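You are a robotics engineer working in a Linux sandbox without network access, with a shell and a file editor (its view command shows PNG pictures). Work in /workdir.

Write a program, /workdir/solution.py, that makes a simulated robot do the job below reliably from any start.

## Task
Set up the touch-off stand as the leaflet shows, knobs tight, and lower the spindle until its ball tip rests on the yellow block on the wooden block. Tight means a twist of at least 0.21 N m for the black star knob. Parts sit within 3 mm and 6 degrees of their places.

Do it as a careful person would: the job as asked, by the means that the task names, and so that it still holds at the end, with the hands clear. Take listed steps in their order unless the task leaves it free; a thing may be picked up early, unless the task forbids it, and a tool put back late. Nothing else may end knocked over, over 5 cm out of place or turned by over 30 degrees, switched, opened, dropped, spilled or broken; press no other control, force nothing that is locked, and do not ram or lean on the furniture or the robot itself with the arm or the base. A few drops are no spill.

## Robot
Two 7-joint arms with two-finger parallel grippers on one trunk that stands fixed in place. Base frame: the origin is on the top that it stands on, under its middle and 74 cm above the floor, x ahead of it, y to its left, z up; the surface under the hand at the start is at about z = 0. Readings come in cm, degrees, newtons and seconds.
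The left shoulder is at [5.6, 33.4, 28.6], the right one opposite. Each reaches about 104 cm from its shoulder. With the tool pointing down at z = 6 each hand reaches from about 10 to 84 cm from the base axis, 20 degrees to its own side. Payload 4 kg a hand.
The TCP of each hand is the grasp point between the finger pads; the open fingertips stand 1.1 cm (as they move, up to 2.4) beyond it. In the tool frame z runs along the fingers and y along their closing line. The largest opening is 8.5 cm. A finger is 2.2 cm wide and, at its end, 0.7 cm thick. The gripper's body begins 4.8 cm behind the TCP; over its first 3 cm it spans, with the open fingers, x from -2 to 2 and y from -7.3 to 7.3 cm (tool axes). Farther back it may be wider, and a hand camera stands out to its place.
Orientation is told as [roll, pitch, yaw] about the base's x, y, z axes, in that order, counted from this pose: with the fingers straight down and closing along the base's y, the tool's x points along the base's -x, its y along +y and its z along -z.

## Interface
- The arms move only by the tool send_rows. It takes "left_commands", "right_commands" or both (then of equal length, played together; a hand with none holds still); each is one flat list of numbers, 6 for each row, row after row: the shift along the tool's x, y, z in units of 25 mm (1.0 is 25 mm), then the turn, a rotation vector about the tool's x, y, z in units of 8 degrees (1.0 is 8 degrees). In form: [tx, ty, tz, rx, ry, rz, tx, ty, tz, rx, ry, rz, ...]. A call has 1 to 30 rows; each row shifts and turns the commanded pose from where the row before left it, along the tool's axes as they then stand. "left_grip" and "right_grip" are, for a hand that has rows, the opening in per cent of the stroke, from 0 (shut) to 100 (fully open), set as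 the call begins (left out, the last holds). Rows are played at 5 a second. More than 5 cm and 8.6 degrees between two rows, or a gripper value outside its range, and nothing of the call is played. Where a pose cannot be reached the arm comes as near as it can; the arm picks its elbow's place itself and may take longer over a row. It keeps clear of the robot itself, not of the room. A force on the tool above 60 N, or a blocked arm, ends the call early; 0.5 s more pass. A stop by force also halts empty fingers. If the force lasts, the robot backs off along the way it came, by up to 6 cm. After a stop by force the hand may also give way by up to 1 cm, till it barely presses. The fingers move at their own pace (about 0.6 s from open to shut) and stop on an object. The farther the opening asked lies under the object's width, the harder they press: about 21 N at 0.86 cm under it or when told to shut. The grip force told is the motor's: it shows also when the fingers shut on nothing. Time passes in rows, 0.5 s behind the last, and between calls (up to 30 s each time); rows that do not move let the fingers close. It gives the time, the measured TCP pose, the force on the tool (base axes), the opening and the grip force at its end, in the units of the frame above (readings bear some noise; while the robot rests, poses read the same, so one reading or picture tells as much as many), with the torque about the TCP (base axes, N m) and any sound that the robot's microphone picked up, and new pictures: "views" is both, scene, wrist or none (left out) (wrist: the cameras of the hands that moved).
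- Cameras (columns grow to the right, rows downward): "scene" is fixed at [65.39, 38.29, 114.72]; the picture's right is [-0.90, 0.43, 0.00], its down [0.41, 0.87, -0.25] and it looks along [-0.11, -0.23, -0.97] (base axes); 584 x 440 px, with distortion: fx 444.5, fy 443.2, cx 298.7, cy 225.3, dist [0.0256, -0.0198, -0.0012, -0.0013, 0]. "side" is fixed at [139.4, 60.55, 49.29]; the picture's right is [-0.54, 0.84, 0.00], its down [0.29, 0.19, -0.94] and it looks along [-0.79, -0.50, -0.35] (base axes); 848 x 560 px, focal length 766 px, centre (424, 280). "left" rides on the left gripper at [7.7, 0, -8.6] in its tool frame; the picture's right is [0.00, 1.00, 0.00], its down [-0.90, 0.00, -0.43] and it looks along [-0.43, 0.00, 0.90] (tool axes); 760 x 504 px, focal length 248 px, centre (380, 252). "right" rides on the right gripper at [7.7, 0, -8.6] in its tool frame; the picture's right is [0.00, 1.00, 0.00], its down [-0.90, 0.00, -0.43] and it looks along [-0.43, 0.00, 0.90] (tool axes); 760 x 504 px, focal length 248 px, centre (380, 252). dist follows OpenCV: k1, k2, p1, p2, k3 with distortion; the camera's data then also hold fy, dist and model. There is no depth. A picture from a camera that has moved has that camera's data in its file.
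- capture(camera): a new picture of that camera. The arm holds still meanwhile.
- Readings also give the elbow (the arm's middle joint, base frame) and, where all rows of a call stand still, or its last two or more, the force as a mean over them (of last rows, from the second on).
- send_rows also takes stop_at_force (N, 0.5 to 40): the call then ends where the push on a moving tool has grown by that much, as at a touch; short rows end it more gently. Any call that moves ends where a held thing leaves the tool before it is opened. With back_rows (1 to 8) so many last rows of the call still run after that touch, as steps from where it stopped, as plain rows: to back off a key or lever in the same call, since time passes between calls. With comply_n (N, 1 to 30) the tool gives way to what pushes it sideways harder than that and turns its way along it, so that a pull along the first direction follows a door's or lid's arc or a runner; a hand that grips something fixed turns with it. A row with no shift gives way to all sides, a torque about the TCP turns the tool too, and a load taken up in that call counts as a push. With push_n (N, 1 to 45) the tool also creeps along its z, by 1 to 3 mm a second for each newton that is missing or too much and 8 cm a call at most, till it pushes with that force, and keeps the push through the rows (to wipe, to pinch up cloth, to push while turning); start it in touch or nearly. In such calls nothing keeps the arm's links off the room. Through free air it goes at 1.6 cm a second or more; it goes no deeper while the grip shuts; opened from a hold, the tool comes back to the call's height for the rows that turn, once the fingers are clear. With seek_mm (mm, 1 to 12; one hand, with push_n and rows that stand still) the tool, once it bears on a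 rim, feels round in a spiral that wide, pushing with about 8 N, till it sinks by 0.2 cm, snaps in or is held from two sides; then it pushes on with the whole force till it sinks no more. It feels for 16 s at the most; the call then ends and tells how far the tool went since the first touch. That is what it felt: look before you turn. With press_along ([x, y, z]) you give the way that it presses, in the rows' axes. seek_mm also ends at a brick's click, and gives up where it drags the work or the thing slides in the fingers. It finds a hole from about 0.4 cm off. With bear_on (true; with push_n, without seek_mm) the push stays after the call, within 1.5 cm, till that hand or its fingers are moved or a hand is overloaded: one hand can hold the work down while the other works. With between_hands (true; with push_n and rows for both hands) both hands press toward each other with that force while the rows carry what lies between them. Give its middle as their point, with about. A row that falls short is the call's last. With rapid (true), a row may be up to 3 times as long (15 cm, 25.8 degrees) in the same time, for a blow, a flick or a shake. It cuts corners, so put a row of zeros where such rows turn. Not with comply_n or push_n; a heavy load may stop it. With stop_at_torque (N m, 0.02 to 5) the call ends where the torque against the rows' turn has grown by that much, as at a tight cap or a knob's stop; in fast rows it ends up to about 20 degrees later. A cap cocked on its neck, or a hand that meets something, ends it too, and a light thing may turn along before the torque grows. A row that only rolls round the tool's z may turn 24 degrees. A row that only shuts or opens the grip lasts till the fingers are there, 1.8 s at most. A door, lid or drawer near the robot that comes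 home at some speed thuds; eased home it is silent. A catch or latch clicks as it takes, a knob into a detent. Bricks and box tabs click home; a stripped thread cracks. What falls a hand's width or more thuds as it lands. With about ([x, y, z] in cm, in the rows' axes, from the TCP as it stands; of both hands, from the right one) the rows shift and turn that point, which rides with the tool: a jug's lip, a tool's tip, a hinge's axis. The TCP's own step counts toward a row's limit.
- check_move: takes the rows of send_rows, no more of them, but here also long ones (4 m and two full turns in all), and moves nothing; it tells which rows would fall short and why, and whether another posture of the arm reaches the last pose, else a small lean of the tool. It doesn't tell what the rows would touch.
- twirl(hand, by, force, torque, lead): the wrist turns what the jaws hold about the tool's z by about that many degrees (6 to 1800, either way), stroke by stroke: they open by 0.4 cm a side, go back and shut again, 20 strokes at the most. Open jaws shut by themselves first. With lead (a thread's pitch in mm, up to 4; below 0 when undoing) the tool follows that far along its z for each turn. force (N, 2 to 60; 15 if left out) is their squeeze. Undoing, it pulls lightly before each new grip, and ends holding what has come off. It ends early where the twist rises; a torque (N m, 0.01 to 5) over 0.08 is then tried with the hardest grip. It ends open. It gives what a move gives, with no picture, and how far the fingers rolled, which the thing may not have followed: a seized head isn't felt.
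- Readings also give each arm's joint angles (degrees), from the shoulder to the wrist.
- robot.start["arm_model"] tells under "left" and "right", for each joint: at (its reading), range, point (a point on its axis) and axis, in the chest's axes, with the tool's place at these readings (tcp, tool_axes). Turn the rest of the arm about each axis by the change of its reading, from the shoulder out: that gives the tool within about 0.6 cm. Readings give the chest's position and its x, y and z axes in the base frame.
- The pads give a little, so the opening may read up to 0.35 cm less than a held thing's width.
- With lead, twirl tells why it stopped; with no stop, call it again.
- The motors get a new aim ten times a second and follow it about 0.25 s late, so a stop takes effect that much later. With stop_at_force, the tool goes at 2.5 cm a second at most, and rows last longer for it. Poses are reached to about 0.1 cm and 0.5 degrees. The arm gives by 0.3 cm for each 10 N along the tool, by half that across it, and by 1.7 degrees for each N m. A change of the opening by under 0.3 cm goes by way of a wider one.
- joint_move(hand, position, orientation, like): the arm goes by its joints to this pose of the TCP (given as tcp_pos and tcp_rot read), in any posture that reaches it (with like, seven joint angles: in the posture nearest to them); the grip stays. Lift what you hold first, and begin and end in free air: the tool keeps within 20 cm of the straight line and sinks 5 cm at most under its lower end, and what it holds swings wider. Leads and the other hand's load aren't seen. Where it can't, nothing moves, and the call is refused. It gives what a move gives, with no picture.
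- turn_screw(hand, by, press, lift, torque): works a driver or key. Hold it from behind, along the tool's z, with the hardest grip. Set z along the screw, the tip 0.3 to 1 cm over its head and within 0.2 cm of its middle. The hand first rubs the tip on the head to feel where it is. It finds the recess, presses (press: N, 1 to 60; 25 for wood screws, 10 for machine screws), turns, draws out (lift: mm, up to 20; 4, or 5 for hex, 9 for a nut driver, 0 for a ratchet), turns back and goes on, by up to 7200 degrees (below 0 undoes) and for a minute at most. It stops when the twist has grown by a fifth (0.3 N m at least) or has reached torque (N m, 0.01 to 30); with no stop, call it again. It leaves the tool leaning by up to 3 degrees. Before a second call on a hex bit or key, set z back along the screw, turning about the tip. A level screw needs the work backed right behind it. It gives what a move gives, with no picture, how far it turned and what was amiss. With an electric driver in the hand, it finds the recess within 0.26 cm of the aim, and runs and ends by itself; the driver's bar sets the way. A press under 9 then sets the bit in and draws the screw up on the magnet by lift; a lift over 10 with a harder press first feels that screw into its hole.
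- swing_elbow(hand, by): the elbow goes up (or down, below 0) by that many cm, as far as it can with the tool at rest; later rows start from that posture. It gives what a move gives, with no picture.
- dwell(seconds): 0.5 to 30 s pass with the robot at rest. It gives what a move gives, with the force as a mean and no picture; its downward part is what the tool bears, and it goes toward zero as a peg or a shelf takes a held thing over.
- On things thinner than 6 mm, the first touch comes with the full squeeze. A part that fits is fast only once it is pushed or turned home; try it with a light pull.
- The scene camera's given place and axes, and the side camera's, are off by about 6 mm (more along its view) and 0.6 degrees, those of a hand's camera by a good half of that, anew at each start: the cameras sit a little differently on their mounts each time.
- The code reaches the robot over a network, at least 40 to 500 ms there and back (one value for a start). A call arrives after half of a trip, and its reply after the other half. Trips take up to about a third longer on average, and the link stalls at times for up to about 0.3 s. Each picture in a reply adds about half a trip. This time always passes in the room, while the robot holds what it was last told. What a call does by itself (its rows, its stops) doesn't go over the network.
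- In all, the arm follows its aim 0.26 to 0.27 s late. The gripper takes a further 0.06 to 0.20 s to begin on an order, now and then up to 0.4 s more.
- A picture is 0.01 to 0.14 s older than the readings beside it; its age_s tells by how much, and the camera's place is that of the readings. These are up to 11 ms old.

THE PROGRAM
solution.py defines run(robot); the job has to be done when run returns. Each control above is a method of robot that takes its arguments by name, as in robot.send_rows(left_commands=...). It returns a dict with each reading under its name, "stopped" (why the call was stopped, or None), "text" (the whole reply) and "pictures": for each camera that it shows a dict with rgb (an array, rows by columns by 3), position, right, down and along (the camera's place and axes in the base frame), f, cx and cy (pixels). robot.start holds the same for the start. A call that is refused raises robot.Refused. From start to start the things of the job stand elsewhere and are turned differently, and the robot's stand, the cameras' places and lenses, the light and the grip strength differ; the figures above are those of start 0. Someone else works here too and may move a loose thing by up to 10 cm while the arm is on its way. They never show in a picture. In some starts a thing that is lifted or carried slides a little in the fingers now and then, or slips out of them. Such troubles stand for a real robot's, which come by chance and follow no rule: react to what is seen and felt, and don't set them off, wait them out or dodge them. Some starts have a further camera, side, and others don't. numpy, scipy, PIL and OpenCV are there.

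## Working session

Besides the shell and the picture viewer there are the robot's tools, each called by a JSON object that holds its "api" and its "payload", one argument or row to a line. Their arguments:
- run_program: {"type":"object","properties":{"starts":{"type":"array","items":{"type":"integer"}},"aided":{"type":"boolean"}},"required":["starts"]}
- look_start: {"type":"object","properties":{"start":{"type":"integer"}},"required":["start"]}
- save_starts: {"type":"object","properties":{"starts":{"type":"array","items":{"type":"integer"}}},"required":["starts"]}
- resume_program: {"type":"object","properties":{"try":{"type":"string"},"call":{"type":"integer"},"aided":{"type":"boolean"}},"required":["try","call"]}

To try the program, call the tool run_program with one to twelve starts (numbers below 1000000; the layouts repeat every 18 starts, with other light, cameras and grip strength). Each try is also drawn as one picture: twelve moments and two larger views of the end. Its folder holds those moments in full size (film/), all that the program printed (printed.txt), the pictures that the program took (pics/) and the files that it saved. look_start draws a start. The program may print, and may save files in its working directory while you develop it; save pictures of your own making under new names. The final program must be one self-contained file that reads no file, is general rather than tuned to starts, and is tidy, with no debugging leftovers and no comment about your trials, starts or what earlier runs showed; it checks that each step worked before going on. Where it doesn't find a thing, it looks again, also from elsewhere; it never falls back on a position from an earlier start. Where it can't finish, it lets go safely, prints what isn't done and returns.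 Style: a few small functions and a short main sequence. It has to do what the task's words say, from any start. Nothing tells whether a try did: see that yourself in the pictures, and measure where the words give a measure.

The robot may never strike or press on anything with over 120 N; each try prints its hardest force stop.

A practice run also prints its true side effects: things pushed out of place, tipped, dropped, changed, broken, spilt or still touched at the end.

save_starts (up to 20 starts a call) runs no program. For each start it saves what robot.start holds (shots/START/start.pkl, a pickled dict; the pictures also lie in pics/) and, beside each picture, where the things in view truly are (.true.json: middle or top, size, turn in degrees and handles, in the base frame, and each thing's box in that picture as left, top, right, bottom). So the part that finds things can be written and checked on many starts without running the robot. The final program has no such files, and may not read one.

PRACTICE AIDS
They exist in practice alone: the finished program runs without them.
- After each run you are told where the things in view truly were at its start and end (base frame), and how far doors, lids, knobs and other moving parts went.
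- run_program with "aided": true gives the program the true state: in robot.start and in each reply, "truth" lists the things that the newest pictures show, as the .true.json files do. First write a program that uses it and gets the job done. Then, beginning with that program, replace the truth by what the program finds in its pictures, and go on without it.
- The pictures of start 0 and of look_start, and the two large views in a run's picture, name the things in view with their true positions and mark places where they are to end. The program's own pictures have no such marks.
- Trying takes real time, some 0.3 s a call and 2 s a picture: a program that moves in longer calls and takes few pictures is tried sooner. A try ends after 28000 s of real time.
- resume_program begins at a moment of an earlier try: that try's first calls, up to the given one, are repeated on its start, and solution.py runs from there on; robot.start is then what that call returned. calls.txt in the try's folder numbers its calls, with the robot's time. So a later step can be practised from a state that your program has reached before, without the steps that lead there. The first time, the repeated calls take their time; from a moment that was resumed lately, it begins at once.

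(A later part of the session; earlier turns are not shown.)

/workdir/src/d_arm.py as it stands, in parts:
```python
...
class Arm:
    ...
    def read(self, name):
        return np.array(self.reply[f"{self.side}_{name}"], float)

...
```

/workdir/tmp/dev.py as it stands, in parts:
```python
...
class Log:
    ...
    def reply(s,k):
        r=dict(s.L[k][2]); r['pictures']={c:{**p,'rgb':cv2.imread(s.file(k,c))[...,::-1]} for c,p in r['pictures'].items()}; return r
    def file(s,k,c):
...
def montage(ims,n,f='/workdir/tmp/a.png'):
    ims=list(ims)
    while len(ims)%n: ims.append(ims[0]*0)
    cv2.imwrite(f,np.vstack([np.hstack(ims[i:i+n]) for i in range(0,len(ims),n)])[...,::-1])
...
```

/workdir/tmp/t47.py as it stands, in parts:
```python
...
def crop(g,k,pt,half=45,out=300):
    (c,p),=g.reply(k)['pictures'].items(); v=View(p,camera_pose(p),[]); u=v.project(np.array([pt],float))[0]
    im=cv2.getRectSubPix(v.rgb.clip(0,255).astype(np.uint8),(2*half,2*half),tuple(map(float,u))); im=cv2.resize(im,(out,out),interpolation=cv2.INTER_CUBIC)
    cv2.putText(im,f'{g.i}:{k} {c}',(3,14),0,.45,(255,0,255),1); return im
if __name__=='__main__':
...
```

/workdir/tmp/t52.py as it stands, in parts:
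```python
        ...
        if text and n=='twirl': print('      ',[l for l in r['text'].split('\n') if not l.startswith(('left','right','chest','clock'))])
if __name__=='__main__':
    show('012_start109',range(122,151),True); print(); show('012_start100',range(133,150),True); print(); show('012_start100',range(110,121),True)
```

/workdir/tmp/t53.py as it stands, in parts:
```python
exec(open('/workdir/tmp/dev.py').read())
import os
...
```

```bash
cd /workdir; grep -h -B2 -A0 "twirl" runs/009*/printed.txt runs/010*/printed.txt runs/011*/printed.txt runs/012*/printed.txt | grep -A2 "stop .* send_rows" | grep -v "^--" | paste - - - | sed 's/send_rows stopped//; s/the force on the tool changed by as m[a-z]*//; s/  */ /g' | cut -c1-230
```

```text
 stop 110 in row 9 (left hand): [58.79, 9.49, 17.03] [-0.6, 0.6, 0.5] [-0.01, 0.07, 0.0] []	 [110 t308/666] lowered -0.07 off [-0.04 -0.03 -0.07 -0.1 -0. -0.1 ] tool tilt 0	 twirl 111 1010.0 6 None [58.74, 9.53, 16.84] [2.8, 51.8,
 stop 133 in row 8 (right hand): [41.1, 9.55, 17.2] [-0.2, -0.4, 0.9] [0.01, 0.01, -0.03] []	 [133 t532/1024] lowered -0.04 off [-0. 0.04 -0.04 0. 0. 0. ] tool tilt 0	 twirl 134 830.0 6 None [41.21, 9.5, 17.03] [68.1, 41.5, 32.7, 
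 stop 99 in row 7 (left hand): [25.46, 13.81, 17.16] [1.6, 0.0, -0.5] [-0.03, -0.1, 0.03] []	 [99 t254/576] lowered 0.01 off [0.02 0.01 0.01 0. 0.2 0.1 ] tool tilt 0	 twirl 100 940.0 6 None [25.51, 13.8, 16.96] [4.6, 11.4, -45.3, 
 stop 120 in row 9 (left hand): [25.6, -3.93, 17.17] [-1.1, -1.7, 0.0] [0.08, -0.1, -0.01] []	 [120 t484/927] lowered 0.00 off [-0.01 -0.06 0. 0.1 0. -0.1 ] tool tilt 0	 twirl 121 960.0 6 None [25.49, -3.83, 16.92] [18.3, 47.9, -7
 stop 140 in row 9 (left hand): [58.8, 9.6, 17.14] [2.0, 1.1, -0.4] [0.02, 0.06, -0.01] []	 [140 t356/818] lowered -0.03 off [ 0.05 -0.02 -0.03 0.2 -0. -0. ] tool tilt 0	 twirl 141 1020.0 6 None [58.8, 9.6, 16.8] [2.1, 51.3, -48.0
 stop 166 in row 9 (left hand): [41.27, 9.53, 17.27] [-0.7, -0.5, 0.6] [0.03, -0.04, 0.02] []	 [166 t579/1105] lowered -0.03 off [-0.03 0. -0.03 -0.1 0. 0. ] tool tilt 0	 twirl 167 990.0 6 None [41.19, 9.58, 16.97] [-10.1, 48.3, -
 stop 152 in row 9 (left hand): [48.84, 9.56, 17.34] [0.6, 0.3, -0.7] [0.0, 0.01, 0.01] []	 [152 t422/826] lowered 0.01 off [ 0.01 -0.02 0.01 0.1 0.1 -0.1 ] tool tilt 0	 twirl 153 1010.0 6 None [48.77, 9.53, 17.01] [-4.4, 45.8, -6
 stop 178 in row 9 (right hand): [31.21, 9.51, 17.71] [0.3, 0.2, 1.1] [0.0, 0.03, 0.03] []	 [178 t651/1125] lowered 0.08 off [0.04 0.05 0.08 0. 0.1 0. ] tool tilt 0	 twirl 179 900.0 6 None [31.19, 9.5, 17.42] [95.0, 43.3, 62.8, 90
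 stop 130 in row 10 (right hand): [58.22, 9.2, 17.8] [1.4, 0.7, 0.6] [-0.03, 0.0, -0.01] []	 [130 t335/830] lowered -0.03 off [ 0. -0.02 -0.03 -0.1 -0.1 -0. ] tool tilt 0	 twirl 131 880.0 6 None [58.78, 9.52, 17.58] [43.9, 59.2, 2
 stop 160 in row 9 (right hand): [41.18, 9.51, 17.2] [0.8, 0.6, 1.4] [-0.01, -0.01, -0.01] []	 [160 t578/1147] lowered -0.01 off [-0.01 0.02 -0.01 -0. -0.1 0. ] tool tilt 0	 twirl 161 940.0 6 None [41.23, 9.49, 16.94] [70.9, 42.7,
 stop 159 in row 8 (left hand): [41.23, -9.59, 17.32] [-1.2, -1.6, 0.7] [-0.04, 0.03, 0.0] []	 [159 t450/1031] lowered 0.16 off [ 0.08 -0.02 0.15 -0.1 -0. 0.01] tool tilt 0	 twirl 160 890.0 6 None [41.18, -9.53, 17.02] [25.7, 49.5
 stop 162 in row 9 (right hand): [51.18, -9.54, 17.17] [0.3, -0.6, 0.7] [0.0, 0.08, 0.01] []	 [162 t403/864] lowered 0.05 off [ 0.02 0.01 0.05 -0.1 0. 0. ] tool tilt 0	 twirl 163 950.0 6 None [51.18, -9.51, 16.84] [54.3, 39.6, 46.
 stop 194 in row 10 (right hand): [68.81, -9.52, 17.15] [1.0, 0.5, 0.0] [-0.11, 0.09, 0.05] []	 [194 t635/1164] lowered -0.04 off [-0.06 0.01 -0.04 0.1 0. 0.1 ] tool tilt 0	 twirl 195 820.0 6 None [68.81, -9.5, 16.9] [27.0, 58.8, 
 stop 97 in row 8 (right hand): [25.47, 3.83, 17.18] [0.7, 0.7, 0.7] [-0.04, 0.08, 0.03] []	 [97 t248/626] lowered -0.04 off [ 0.03 0. -0.04 0.2 0. 0.1 ] tool tilt 0	 twirl 98 990.0 6 None [25.47, 3.75, 16.87] [91.7, 27.8, 42.6, 1
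 stop 143 in row 9 (left hand): [25.5, -13.81, 17.08] [0.6, 0.3, 1.2] [-0.05, -0.04, 0.0] []	 [143 t540/1012] lowered -0.07 off [-0.03 -0.01 -0.07 0.3 -0. -0. ] tool tilt 0	 twirl 144 820.0 6 None [25.52, -13.81, 16.79] [35.1, 48.
 stop 151 in row 9 (right hand): [51.2, -9.55, 17.77] [-0.3, 0.4, 0.3] [-0.04, 0.02, 0.03] []	 [151 t357/721] lowered 0.06 off [ 0.01 -0.05 0.06 -0. 0.2 0. ] tool tilt 0	 twirl 152 1000.0 6 None [51.23, -9.51, 17.45] [56.1, 40.7, 
 stop 176 in row 9 (right hand): [68.8, -9.53, 17.22] [-1.6, 0.7, 0.5] [0.03, -0.01, 0.0] []	 [176 t577/1005] lowered -0.01 off [ 0.01 -0.04 -0.01 0. -0.1 -0.4 ] tool tilt 0	 twirl 177 800.0 5 None [68.81, -9.52, 16.93] [26.3, 59.
 stop 119 in row 9 (right hand): [51.2, -9.49, 17.27] [-1.4, -1.1, 0.9] [0.05, 0.0, 0.0] []	 [119 t318/749] lowered -0.02 off [ 0.04 -0.01 -0.02 -0.1 0.1 -0. ] tool tilt 0	 twirl 120 980.0 6 None [51.14, -9.53, 16.97] [53.9, 39.9,
 stop 206 in row 10 (right hand): [68.87, -9.6, 17.33] [4.6, 0.3, 0.5] [-0.06, 0.06, -0.01] []	 [206 t712/1281] lowered -0.03 off [ 0.07 -0. -0.03 0.2 -0. -0. ] tool tilt 0	 twirl 207 800.0 5 None [68.74, -9.49, 17.12] [27.5, 57.6
 stop 457 in row 9 (right hand): [58.38, 9.08, 18.27] [0.4, -0.1, 0.1] [-0.02, 0.02, 0.0] []	 [457 t1332/2800] lowered True off [ 0.03 0.01 0.2 0. 0.1 -0. ] tool tilt 0	 twirl 458 240.0 3 None [58.85, 9.47, 18.17] [40.8, 59.7, 8.9
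 stop 535 in row 8 (left hand): [41.22, 9.61, 17.63] [-0.6, -0.4, 1.4] [0.04, 0.04, 0.02] []	 [535 t1553/3181] lowered True off [-0.07 -0.01 0.14 0.3 0.4 -0.1 ] tool tilt 0	 twirl 536 240.0 3 None [41.23, 9.53, 17.6] [5.3, 30.1, -
 stop 295 in row 8 (left hand): [51.2, -9.54, 17.2] [0.1, -0.4, 0.1] [0.04, -0.01, -0.01] []	 [295 t854/1453] lowered True off [-0.02 -0.03 -0.04 0.1 0.1 0. ] tool tilt 0	 twirl 296 240.0 3 None [51.19, -9.51, 17.14] [35.9, 50.4, 
 stop 376 in row 9 (right hand): [68.81, -9.58, 17.18] [0.4, -0.5, 0.8] [0.02, 0.06, -0.04] []	 [376 t1106/2023] lowered True off [ 0.08 -0.08 0.05 0. 0.1 -0. ] tool tilt 0	 twirl 377 240.0 2 None [68.77, -9.53, 17.13] [25.4, 57.6
 stop 239 in row 9 (left hand): [41.11, -9.53, 17.12] [0.5, -0.6, 0.2] [-0.02, -0.01, 0.05] []	 [239 t654/1158] lowered True off [-0.08 -0.01 -0. -0.1 0.1 0.1 ] tool tilt 0	 twirl 240 240.0 2 None [41.27, -9.54, 17.03] [25.0, 49.9
 stop 332 in row 8 (right hand): [58.78, -9.48, 17.19] [-0.3, -0.5, 0.2] [0.05, 0.05, 0.0] []	 [332 t897/1577] lowered True off [-0.03 0.05 0.04 0. -0.1 0.1 ] tool tilt 0	 twirl 333 240.0 2 None [58.81, -9.5, 17.12] [37.2, 44.0, 2
 stop 319 in row 8 (right hand): [51.23, -9.46, 17.17] [-1.3, -0.2, -0.1] [0.01, 0.04, 0.01] []	 [319 t905/1466] lowered True off [-0.03 -0.02 0.02 -0.1 -0. -0.1 ] tool tilt 0	 twirl 320 240.0 3 None [51.18, -9.49, 17.09] [34.0, 3
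 stop 409 in row 9 (right hand): [68.76, -9.37, 17.16] [0.3, -0.2, 1.6] [-0.03, 0.1, 0.01] []	 [409 t1224/2187] lowered True off [ 0.04 -0.02 0.05 -0.2 0.1 -0. ] tool tilt 0	 twirl 410 240.0 2 None [68.61, -9.54, 17.1] [27.8, 58.6
 stop 367 in row 10 (right hand): [58.32, 9.05, 17.9] [-0.2, -0.4, 0.9] [0.03, 0.0, -0.02] []	 [367 t1047/2130] lowered True off [-0.03 0.02 -0.01 -0. -0.1 0.1 ] tool tilt 0	 twirl 368 240.0 3 None [58.78, 9.51, 17.82] [40.8, 60.1
 stop 442 in row 9 (left hand): [41.2, 9.56, 17.14] [0.4, -0.2, -0.7] [0.01, -0.02, 0.0] []	 [442 t1317/2760] lowered True off [ 0.06 -0.01 -0.02 -0.2 0.1 0.2 ] tool tilt 0	 twirl 443 240.0 3 None [41.21, 9.5, 17.07] [5.5, 30.7, -
 stop 188 in row 9 (left hand): [25.52, 13.81, 17.12] [-0.4, -0.3, 0.3] [-0.05, -0.03, -0.01] []	 [188 t534/991] lowered True off [ 0.02 0.03 -0.01 0. -0.5 0.4 ] tool tilt 1	 twirl 189 240.0 3 None [25.5, 13.75, 17.03] [33.8, 7.2,
 stop 265 in row 9 (right hand): [25.5, -3.81, 17.08] [-0.6, 0.4, 1.3] [0.04, -0.02, 0.02] []	 [265 t770/1391] lowered True off [ 0.04 -0.02 -0. -0. 0.1 0. ] tool tilt 0	 twirl 266 240.0 3 None [25.5, -3.82, 16.99] [74.7, 16.4, 23
 stop 328 in row 9 (left hand): [25.51, -6.23, 17.17] [0.4, -0.6, 0.4] [0.03, -0.02, 0.0] []	 [328 t937/1652] lowered True off [ 0.08 0.03 -0. -0.1 0.1 0. ] tool tilt 0	 twirl 329 240.0 2 None [25.51, -6.18, 17.09] [25.3, 40.8, -6
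 stop 505 in row 7 (right hand): [25.51, -23.83, 17.48] [1.3, 0.6, -0.1] [0.04, -0.01, 0.0] []	 [505 t1640/3229] lowered True off [-0.01 0.02 -0. -0. 0. -0. ] tool tilt 0	 twirl 506 240.0 2 None [25.5, -23.8, 17.38] [21.6, -0.7, -
 stop 470 in row 9 (right hand): [25.61, 3.8, 17.28] [-0.7, 0.4, 0.6] [-0.01, -0.02, -0.02] []	 [470 t1601/3836] lowered True off [ 0.04 -0.02 -0.05 -0.01 0.3 0.1 ] tool tilt 0	 twirl 471 240.0 3 None [25.41, 3.8, 17.17] [75.6, 23
 stop 557 in row 8 (left hand): [25.52, -13.82, 17.28] [0.0, -0.3, -0.2] [0.01, -0.02, 0.0] []	 [557 t1854/4185] lowered True off [0.02 0.02 0.05 0.1 0.1 0. ] tool tilt 1	 twirl 558 240.0 3 None [25.54, -13.81, 17.24] [38.7, 43.6,
 stop 116 in row 8 (left hand): [58.8, 9.55, 17.14] [0.6, 0.5, 0.2] [0.02, 0.0, 0.02] []	 [116 t310/408] lowered True off [ 0.05 -0.02 -0.01 -0.1 -0.1 0. ] tool tilt 0	 twirl 117 850.0 6 None [58.8, 9.49, 16.96] [5.6, 49.5, -41.0,
 stop 140 in row 7 (right hand): [41.16, 9.47, 17.09] [-2.0, 1.8, -3.4] [-0.14, -0.11, -0.01] []	 [140 t542/633] lowered True off [-0.01 0. 0.01 0.4 -0.1 -0.1 ] tool tilt 0	 twirl 141 190.0 2 the grip shut on nothing [41.18, 9.4, 
 stop 185 in row 8 (left hand): [41.22, 9.53, 17.13] [-0.3, 0.2, 0.4] [-0.01, -0.01, 0.03] []	 [185 t665/705] lowered True off [ 0.09 -0.02 -0.01 0.1 -0.1 0. ] tool tilt 0	 twirl 186 880.0 6 None [41.21, 9.5, 16.96] [-8.0, 43.5, -
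 stop 98 in row 8 (right hand): [25.53, -6.24, 17.15] [-0.1, 0.0, -0.4] [0.0, -0.03, -0.01] []	 [98 t232/276] lowered True off [-0.01 -0. -0.01 -0.1 0. -0. ] tool tilt 0	 twirl 99 780.0 5 None [25.51, -6.19, 17.06] [60.2, 14.2, 7.
 stop 119 in row 8 (right hand): [25.53, -23.84, 17.5] [-0.1, 0.4, 1.0] [0.05, -0.13, -0.01] []	 [119 t460/514] lowered True off [ 0.02 -0. 0. -0.09 0.1 -0.1 ] tool tilt 1	 twirl 120 850.0 6 None [25.48, -23.83, 17.29] [13.0, -0.8
 stop 116 in row 8 (left hand): [58.79, 9.49, 17.23] [0.6, -0.5, 0.1] [0.02, 0.03, 0.0] []	 [116 t253/307] lowered True off [-0.05 -0.02 0.02 0. -0.1 -0.1 ] tool tilt 0	 twirl 117 980.0 6 None [58.83, 9.47, 16.89] [2.4, 51.3, -47.
 stop 138 in row 9 (left hand): [41.2, 9.49, 17.25] [1.4, -0.5, 1.9] [0.01, 0.03, -0.02] []	 [138 t470/523] lowered True off [ 0.03 -0. -0.03 0.1 0. -0.1 ] tool tilt 0	 twirl 139 880.0 6 None [41.2, 9.5, 16.97] [-7.4, 42.2, -67.6,
 stop 102 in row 8 (left hand): [25.47, 18.79, 17.22] [-0.3, -0.1, 0.4] [0.02, 0.0, 0.0] []	 [102 t257/314] lowered True off [ 0.06 -0.01 0.03 0.1 0.1 -0.2 ] tool tilt 0	 twirl 103 910.0 6 None [25.5, 18.8, 16.83] [13.4, 3.9, -22.
 stop 124 in row 8 (right hand): [25.43, 1.19, 17.25] [0.2, -0.7, 0.9] [0.05, -0.04, 0.03] []	 [124 t486/550] lowered True off [ 0.07 -0.01 -0.01 -0. 0.1 -0. ] tool tilt 0	 twirl 125 860.0 6 None [25.48, 1.17, 16.9] [94.8, 26.7, 4
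 stop 98 in row 8 (right hand): [25.47, 3.83, 17.17] [-0.1, 0.7, 0.4] [-0.03, -0.07, 0.02] []	 [98 t232/275] lowered True off [ 0.02 0.07 -0.02 -0.1 0.1 -0. ] tool tilt 0	 twirl 99 990.0 6 None [25.49, 3.77, 16.8] [91.1, 26.8, 41.
 stop 159 in row 8 (right hand): [25.42, -13.77, 17.11] [-0.2, -0.5, 1.6] [0.04, -0.02, -0.04] []	 [159 t539/575] lowered True off [ 0.08 -0. -0.02 0.1 -0.2 -0.1 ] tool tilt 0	 twirl 160 1000.0 6 None [25.53, -13.78, 16.67] [50.2,
 stop 109 in row 8 (left hand): [25.5, 13.78, 17.21] [0.4, 1.2, 0.3] [-0.02, -0.02, -0.04] []	 [109 t261/298] lowered True off [-0. 0. -0. 0.1 -0. -0.1] tool tilt 0	 twirl 110 960.0 6 None [25.51, 13.81, 16.9] [1.9, 12.9, -48.5, 1
 stop 131 in row 9 (left hand): [25.52, -3.82, 17.24] [0.2, -0.3, 0.9] [-0.04, -0.02, -0.04] []	 [131 t486/513] lowered True off [-0.04 0. 0.02 -0.1 0. -0.1 ] tool tilt 0	 twirl 132 1000.0 6 None [25.5, -3.83, 16.93] [18.7, 46.0, 
 stop 116 in row 8 (right hand): [51.23, -9.52, 17.14] [1.4, -0.1, 0.7] [-0.06, -0.03, 0.03] []	 [116 t289/343] lowered True off [ 0.03 0.05 -0.01 0.1 -0. 0.1 ] tool tilt 0	 twirl 117 880.0 6 None [51.22, -9.48, 16.83] [57.1, 41.6
 stop 157 in row 9 (right hand): [68.74, -9.51, 17.17] [0.0, -0.9, 0.3] [0.03, 0.02, 0.01] []	 [157 t570/606] lowered True off [-0.05 -0.04 -0.01 -0. 0. -0. ] tool tilt 1	 twirl 158 870.0 6 None [68.73, -9.52, 16.95] [27.4, 59.0, 
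 stop 117 in row 8 (left hand): [48.81, 9.51, 17.17] [0.1, 0.0, 0.3] [0.04, -0.03, -0.02] []	 [117 t266/339] lowered True off [-0.04 -0.02 -0.01 -0.1 0. 0. ] tool tilt 0	 twirl 118 1010.0 6 None [48.85, 9.44, 16.86] [-4.2, 46.1, -
 stop 156 in row 9 (right hand): [31.28, 9.44, 17.28] [-0.5, -0.4, 1.1] [-0.01, -0.02, 0.0] []	 [156 t510/584] lowered True off [-0.06 -0.08 0.18 0. 0.1 -0.1 ] tool tilt 0	 twirl 157 910.0 6 None [31.29, 9.54, 16.97] [90.1, 39.6, 
 stop 147 in row 7 (left hand): [58.66, 9.75, 17.34] [-0.6, 0.7, 0.6] [0.0, 0.03, 0.03] []	 [147 t306/385] lowered True off [-0.07 -0. 0.14 -0.1 0. 0. ] tool tilt 0	 twirl 148 870.0 6 None [58.8, 9.5, 17.15] [3.7, 49.7, -43.8, 67.
 stop 292 in row 9 (right hand): [41.31, 9.39, 17.35] [0.8, -0.2, 0.7] [-0.04, 0.0, 0.0] []	 [292 t785/809] lowered True off [-0.06 -0.09 0.01 -0. -0. -0. ] tool tilt 0	 twirl 293 1000.0 6 None [41.2, 9.54, 17.02] [70.6, 43.0, 39.
 stop 130 in row 7 (left hand): [58.78, 9.56, 17.11] [0.1, -1.5, -3.7] [0.13, -0.08, -0.01] []	 [130 t298/370] lowered True off [ 0.05 0.01 0.01 0. -0.4 0.1 ] tool tilt 0	 twirl 131 130.0 2 the grip shut on nothing [58.73, 9.8, 18
 stop 147 in row 2 (left hand): the arm was blocked; the commanded pose [58.82, 9.54, 16.78] [-0.1, -0.5, 0.4] [0.0, -0.21, -0.06] []	 [147 t344/417] lowered True off [ 0.11 -0.01 -0.3 -0.1 -0. -0.11] tool tilt 6	 twirl 148 880.0 
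 stop 178 in row 2 (left hand): the arm was blocked; the commanded pose [58.92, 9.55, 16.95] [-0.6, 0.3, -2.8] [-0.02, -0.11, 0.0] []	 [178 t579/619] lowered True off [ 0.04 -0.01 -0.36 -0.3 -0.1 0. ] tool tilt 5	 twirl 179 801.0 
 stop 196 in row 2 (left hand): [58.87, 9.64, 16.87] [-0.1, 0.8, -0.5] [0.05, -0.08, 0.0] []	 [196 t727/706] lowered True off [ 0.2 0. -0.33 -0.2 -0. -0. ] tool tilt 6	 twirl 197 811.0 6 the twist at the wrist rose to the torque a
 stop 225 in row 2 (left hand): [58.8, 9.79, 16.82] [-1.2, -0.8, -2.9] [0.0, -0.01, 0.04] []	 [225 t895/845] lowered True off [ 0.42 -0. -0.32 -0.5 -0.1 0.01] tool tilt 5	 twirl 226 811.0 6 the twist at the wrist rose to the torqu
 stop 97 in row 9 (right hand): [58.41, 9.12, 17.82] [-0.2, 1.1, 0.5] [-0.02, -0.05, 0.02] []	 [97 t237/282] lowered True off [ 0.06 0.03 0.08 -0.1 -0. 0.1 ] tool tilt 0	 twirl 98 890.0 6 None [58.81, 9.54, 17.54] [44.0, 60.6, 21.
 stop 119 in row 9 (left hand): [41.18, 9.51, 17.08] [-0.1, 0.3, 0.6] [-0.04, 0.07, 0.01] []	 [119 t470/511] lowered True off [ 0.01 0. 0.01 -0.1 0. 0. ] tool tilt 0	 twirl 120 940.0 6 None [41.2, 9.5, 16.79] [-7.7, 42.1, -67.8, 1
 stop 96 in row 8 (right hand): [51.24, -9.47, 17.16] [-0.3, -2.9, 0.3] [-0.01, 0.02, 0.0] []	 [96 t222/257] lowered True off [-0.01 -0.02 -0.01 0. -0.1 -0.1 ] tool tilt 0	 twirl 97 940.0 6 None [51.18, -9.52, 16.87] [55.5, 40.3, 
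 stop 137 in row 9 (right hand): [68.78, -9.44, 16.99] [-0.5, -0.2, 0.3] [0.06, 0.02, -0.02] []	 [137 t491/521] lowered True off [ 0.07 -0.04 -0.01 -0. 0.1 0. ] tool tilt 0	 twirl 138 790.0 5 None [68.8, -9.51, 16.74] [26.2, 58.1,
```

```bash
cd /workdir; export OMP_NUM_THREADS=1; cat > tmp/t54.py <<'E'
exec(open('/workdir/tmp/dev.py').read())
def im(g,k,box=(250,200,510,460),s=2):
    (c,p),=g.reply(k)['pictures'].items(); a=np.ascontiguousarray(p['rgb'][box[1]:box[3],box[0]:box[2]]); a=(255*(a/255)**.65).astype(np.uint8); a=cv2.resize(a,None,fx=s,fy=s,interpolation=cv2.INTER_CUBIC); cv2.putText(a,f'{g.i}:{k}',(3,20),0,.7,(255,0,255),2); return a
if __name__=='__main__':
    g=Log('012_start109'); h=Log('012_start100')
    montage([im(g,126),im(g,137),im(g,146),im(h,136),im(h,147),im(h,112)],3)
E
python3 tmp/t54.py; sed -n 128,136p runs/012_start109/calls.txt | cut -c1-600; python3 - <<'E'
import pickle
L=pickle.load(open('/workdir/runs/012_start109/log.pkl','rb'))
print(L[130][2]['text']); print(L[131][2]['text'])
E
```

```text
128 294.9 s send_rows
129 296.3 s send_rows
130 298.3 s send_rows
131 319.6 s twirl
132 321.7 s twirl
133 322.9 s send_rows
134 326.2 s send_rows
135 327.6 s joint_move
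136 328.8 s send_rows
clock: 298.3
left_tcp_pos: [58.78, 9.56, 17.11]
left_tcp_rot: [0.1, -0.3, 105.2]
left_contact_force: [0.1, -1.5, -3.7]
left_moment: [0.13, -0.08, -0.01]
left_grip_width: 2.96
left_gripper_force: 32.7
left_joint angles: [23.5, 42.8, -0.8, 68.4, 0.8, 69.1, 50.4]
left_elbow: [31.96, 21.99, 59.45]
right_tcp_pos: [34.33, -26.95, 64.69]
right_tcp_rot: [-18.6, 20.1, 147.5]
right_contact_force: [0.0, -0.2, -0.1]
right_moment: [0.0, -0.07, -0.02]
right_grip_width: 8.52
right_gripper_force: 0.0
right_joint angles: [10.2, -10.1, -0.9, 55.1, -0.5, 107.9, -40.5]
right_elbow: [-1.18, -34.7, 69.7]
left joints allow a turn about the tool's z of: [150.0, -260.0]
chest position: [-0.0, 0.0, 28.59]
chest axes: [[1.0, 0.0, -0.0001], [0.0, 1.0, 0.0], [0.0001, 0.0, 1.0]]
stopped in row 7 (left hand): the force on the tool changed by as much as was asked; the commanded pose now lies on the row's line, as far along as the tool got
clock: 319.6
left_tcp_pos: [58.73, 9.8, 18.21]
left_tcp_rot: [0.4, -0.2, 155.2]
left_contact_force: [0.4, 0.2, 0.3]
left_mean force: [-0.03, -0.07, 0.73]
left_moment: [0.0, -0.01, 0.02]
left_grip_width: 0.0
left_gripper_force: 24.0
left_joint angles: [27.3, 41.9, 7.7, 68.3, -5.9, 70.4, 5.2]
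left_elbow: [31.24, 20.61, 59.65]
right_tcp_pos: [34.33, -26.95, 64.69]
right_tcp_rot: [-18.6, 20.1, 147.5]
right_contact_force: [-0.1, -0.7, 0.6]
right_mean force: [-0.14, -0.13, 0.11]
right_moment: [0.02, 0.02, 0.03]
right_grip_width: 8.52
right_gripper_force: 0.0
right_joint angles: [10.2, -10.1, -0.9, 55.1, -0.5, 107.9, -40.5]
right_elbow: [-1.18, -34.7, 69.7]
chest position: [-0.0, 0.0, 28.59]
chest axes: [[1.0, 0.0, 0.0], [0.0, 1.0, 0.0], [0.0, 0.0, 1.0]]
fingers rolled: 130.0
strokes: 2
stopped: the grip shut on nothing
```

View /workdir/tmp/a.png

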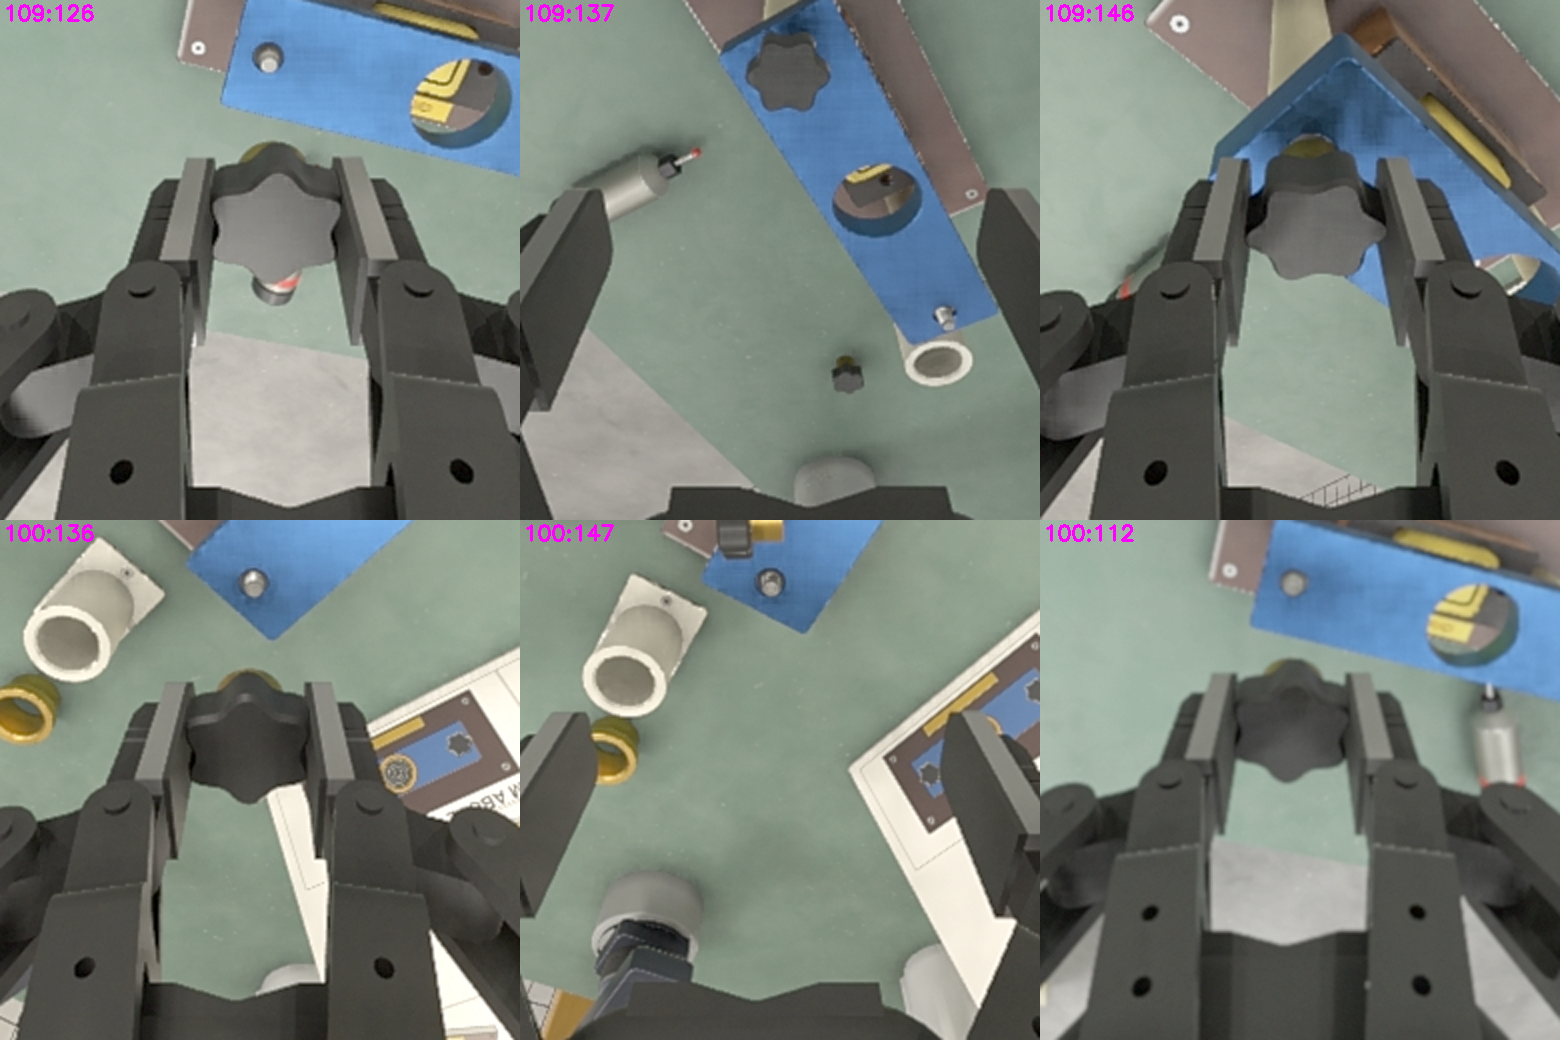

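```bash
cd /workdir; ls; cat build.sh; wc -l src/*
```

```text
__pycache__
build.sh
lib0.py
lib1.py
pics
runs
shots
solution.py
src
start0
tmp
#!/bin/bash
# build.sh [dev]
cd /workdir
python3 - "$1" <<'P'
import glob,sys
s="\n\n\n".join(open(f).read().strip("\n") for f in sorted(glob.glob("src/[a-z]_*.py")))+"\n"
if sys.argv[1]: s+=open("tmp/tail.py").read().replace("#CHAOS",open("tmp/chaos.py").read() if sys.argv[1]=="chaos" else "")
open("solution.py","w").write(s); compile(s,"s","exec"); print(s.count("\n"),"lines")
P
  192 src/a_geom.py
  113 src/b_models.py
  174 src/c_view.py
  170 src/d_arm.py
  195 src/e_room.py
  176 src/f_plan.py
  130 src/g_move.py
  306 src/h_work.py
 1456 total
```

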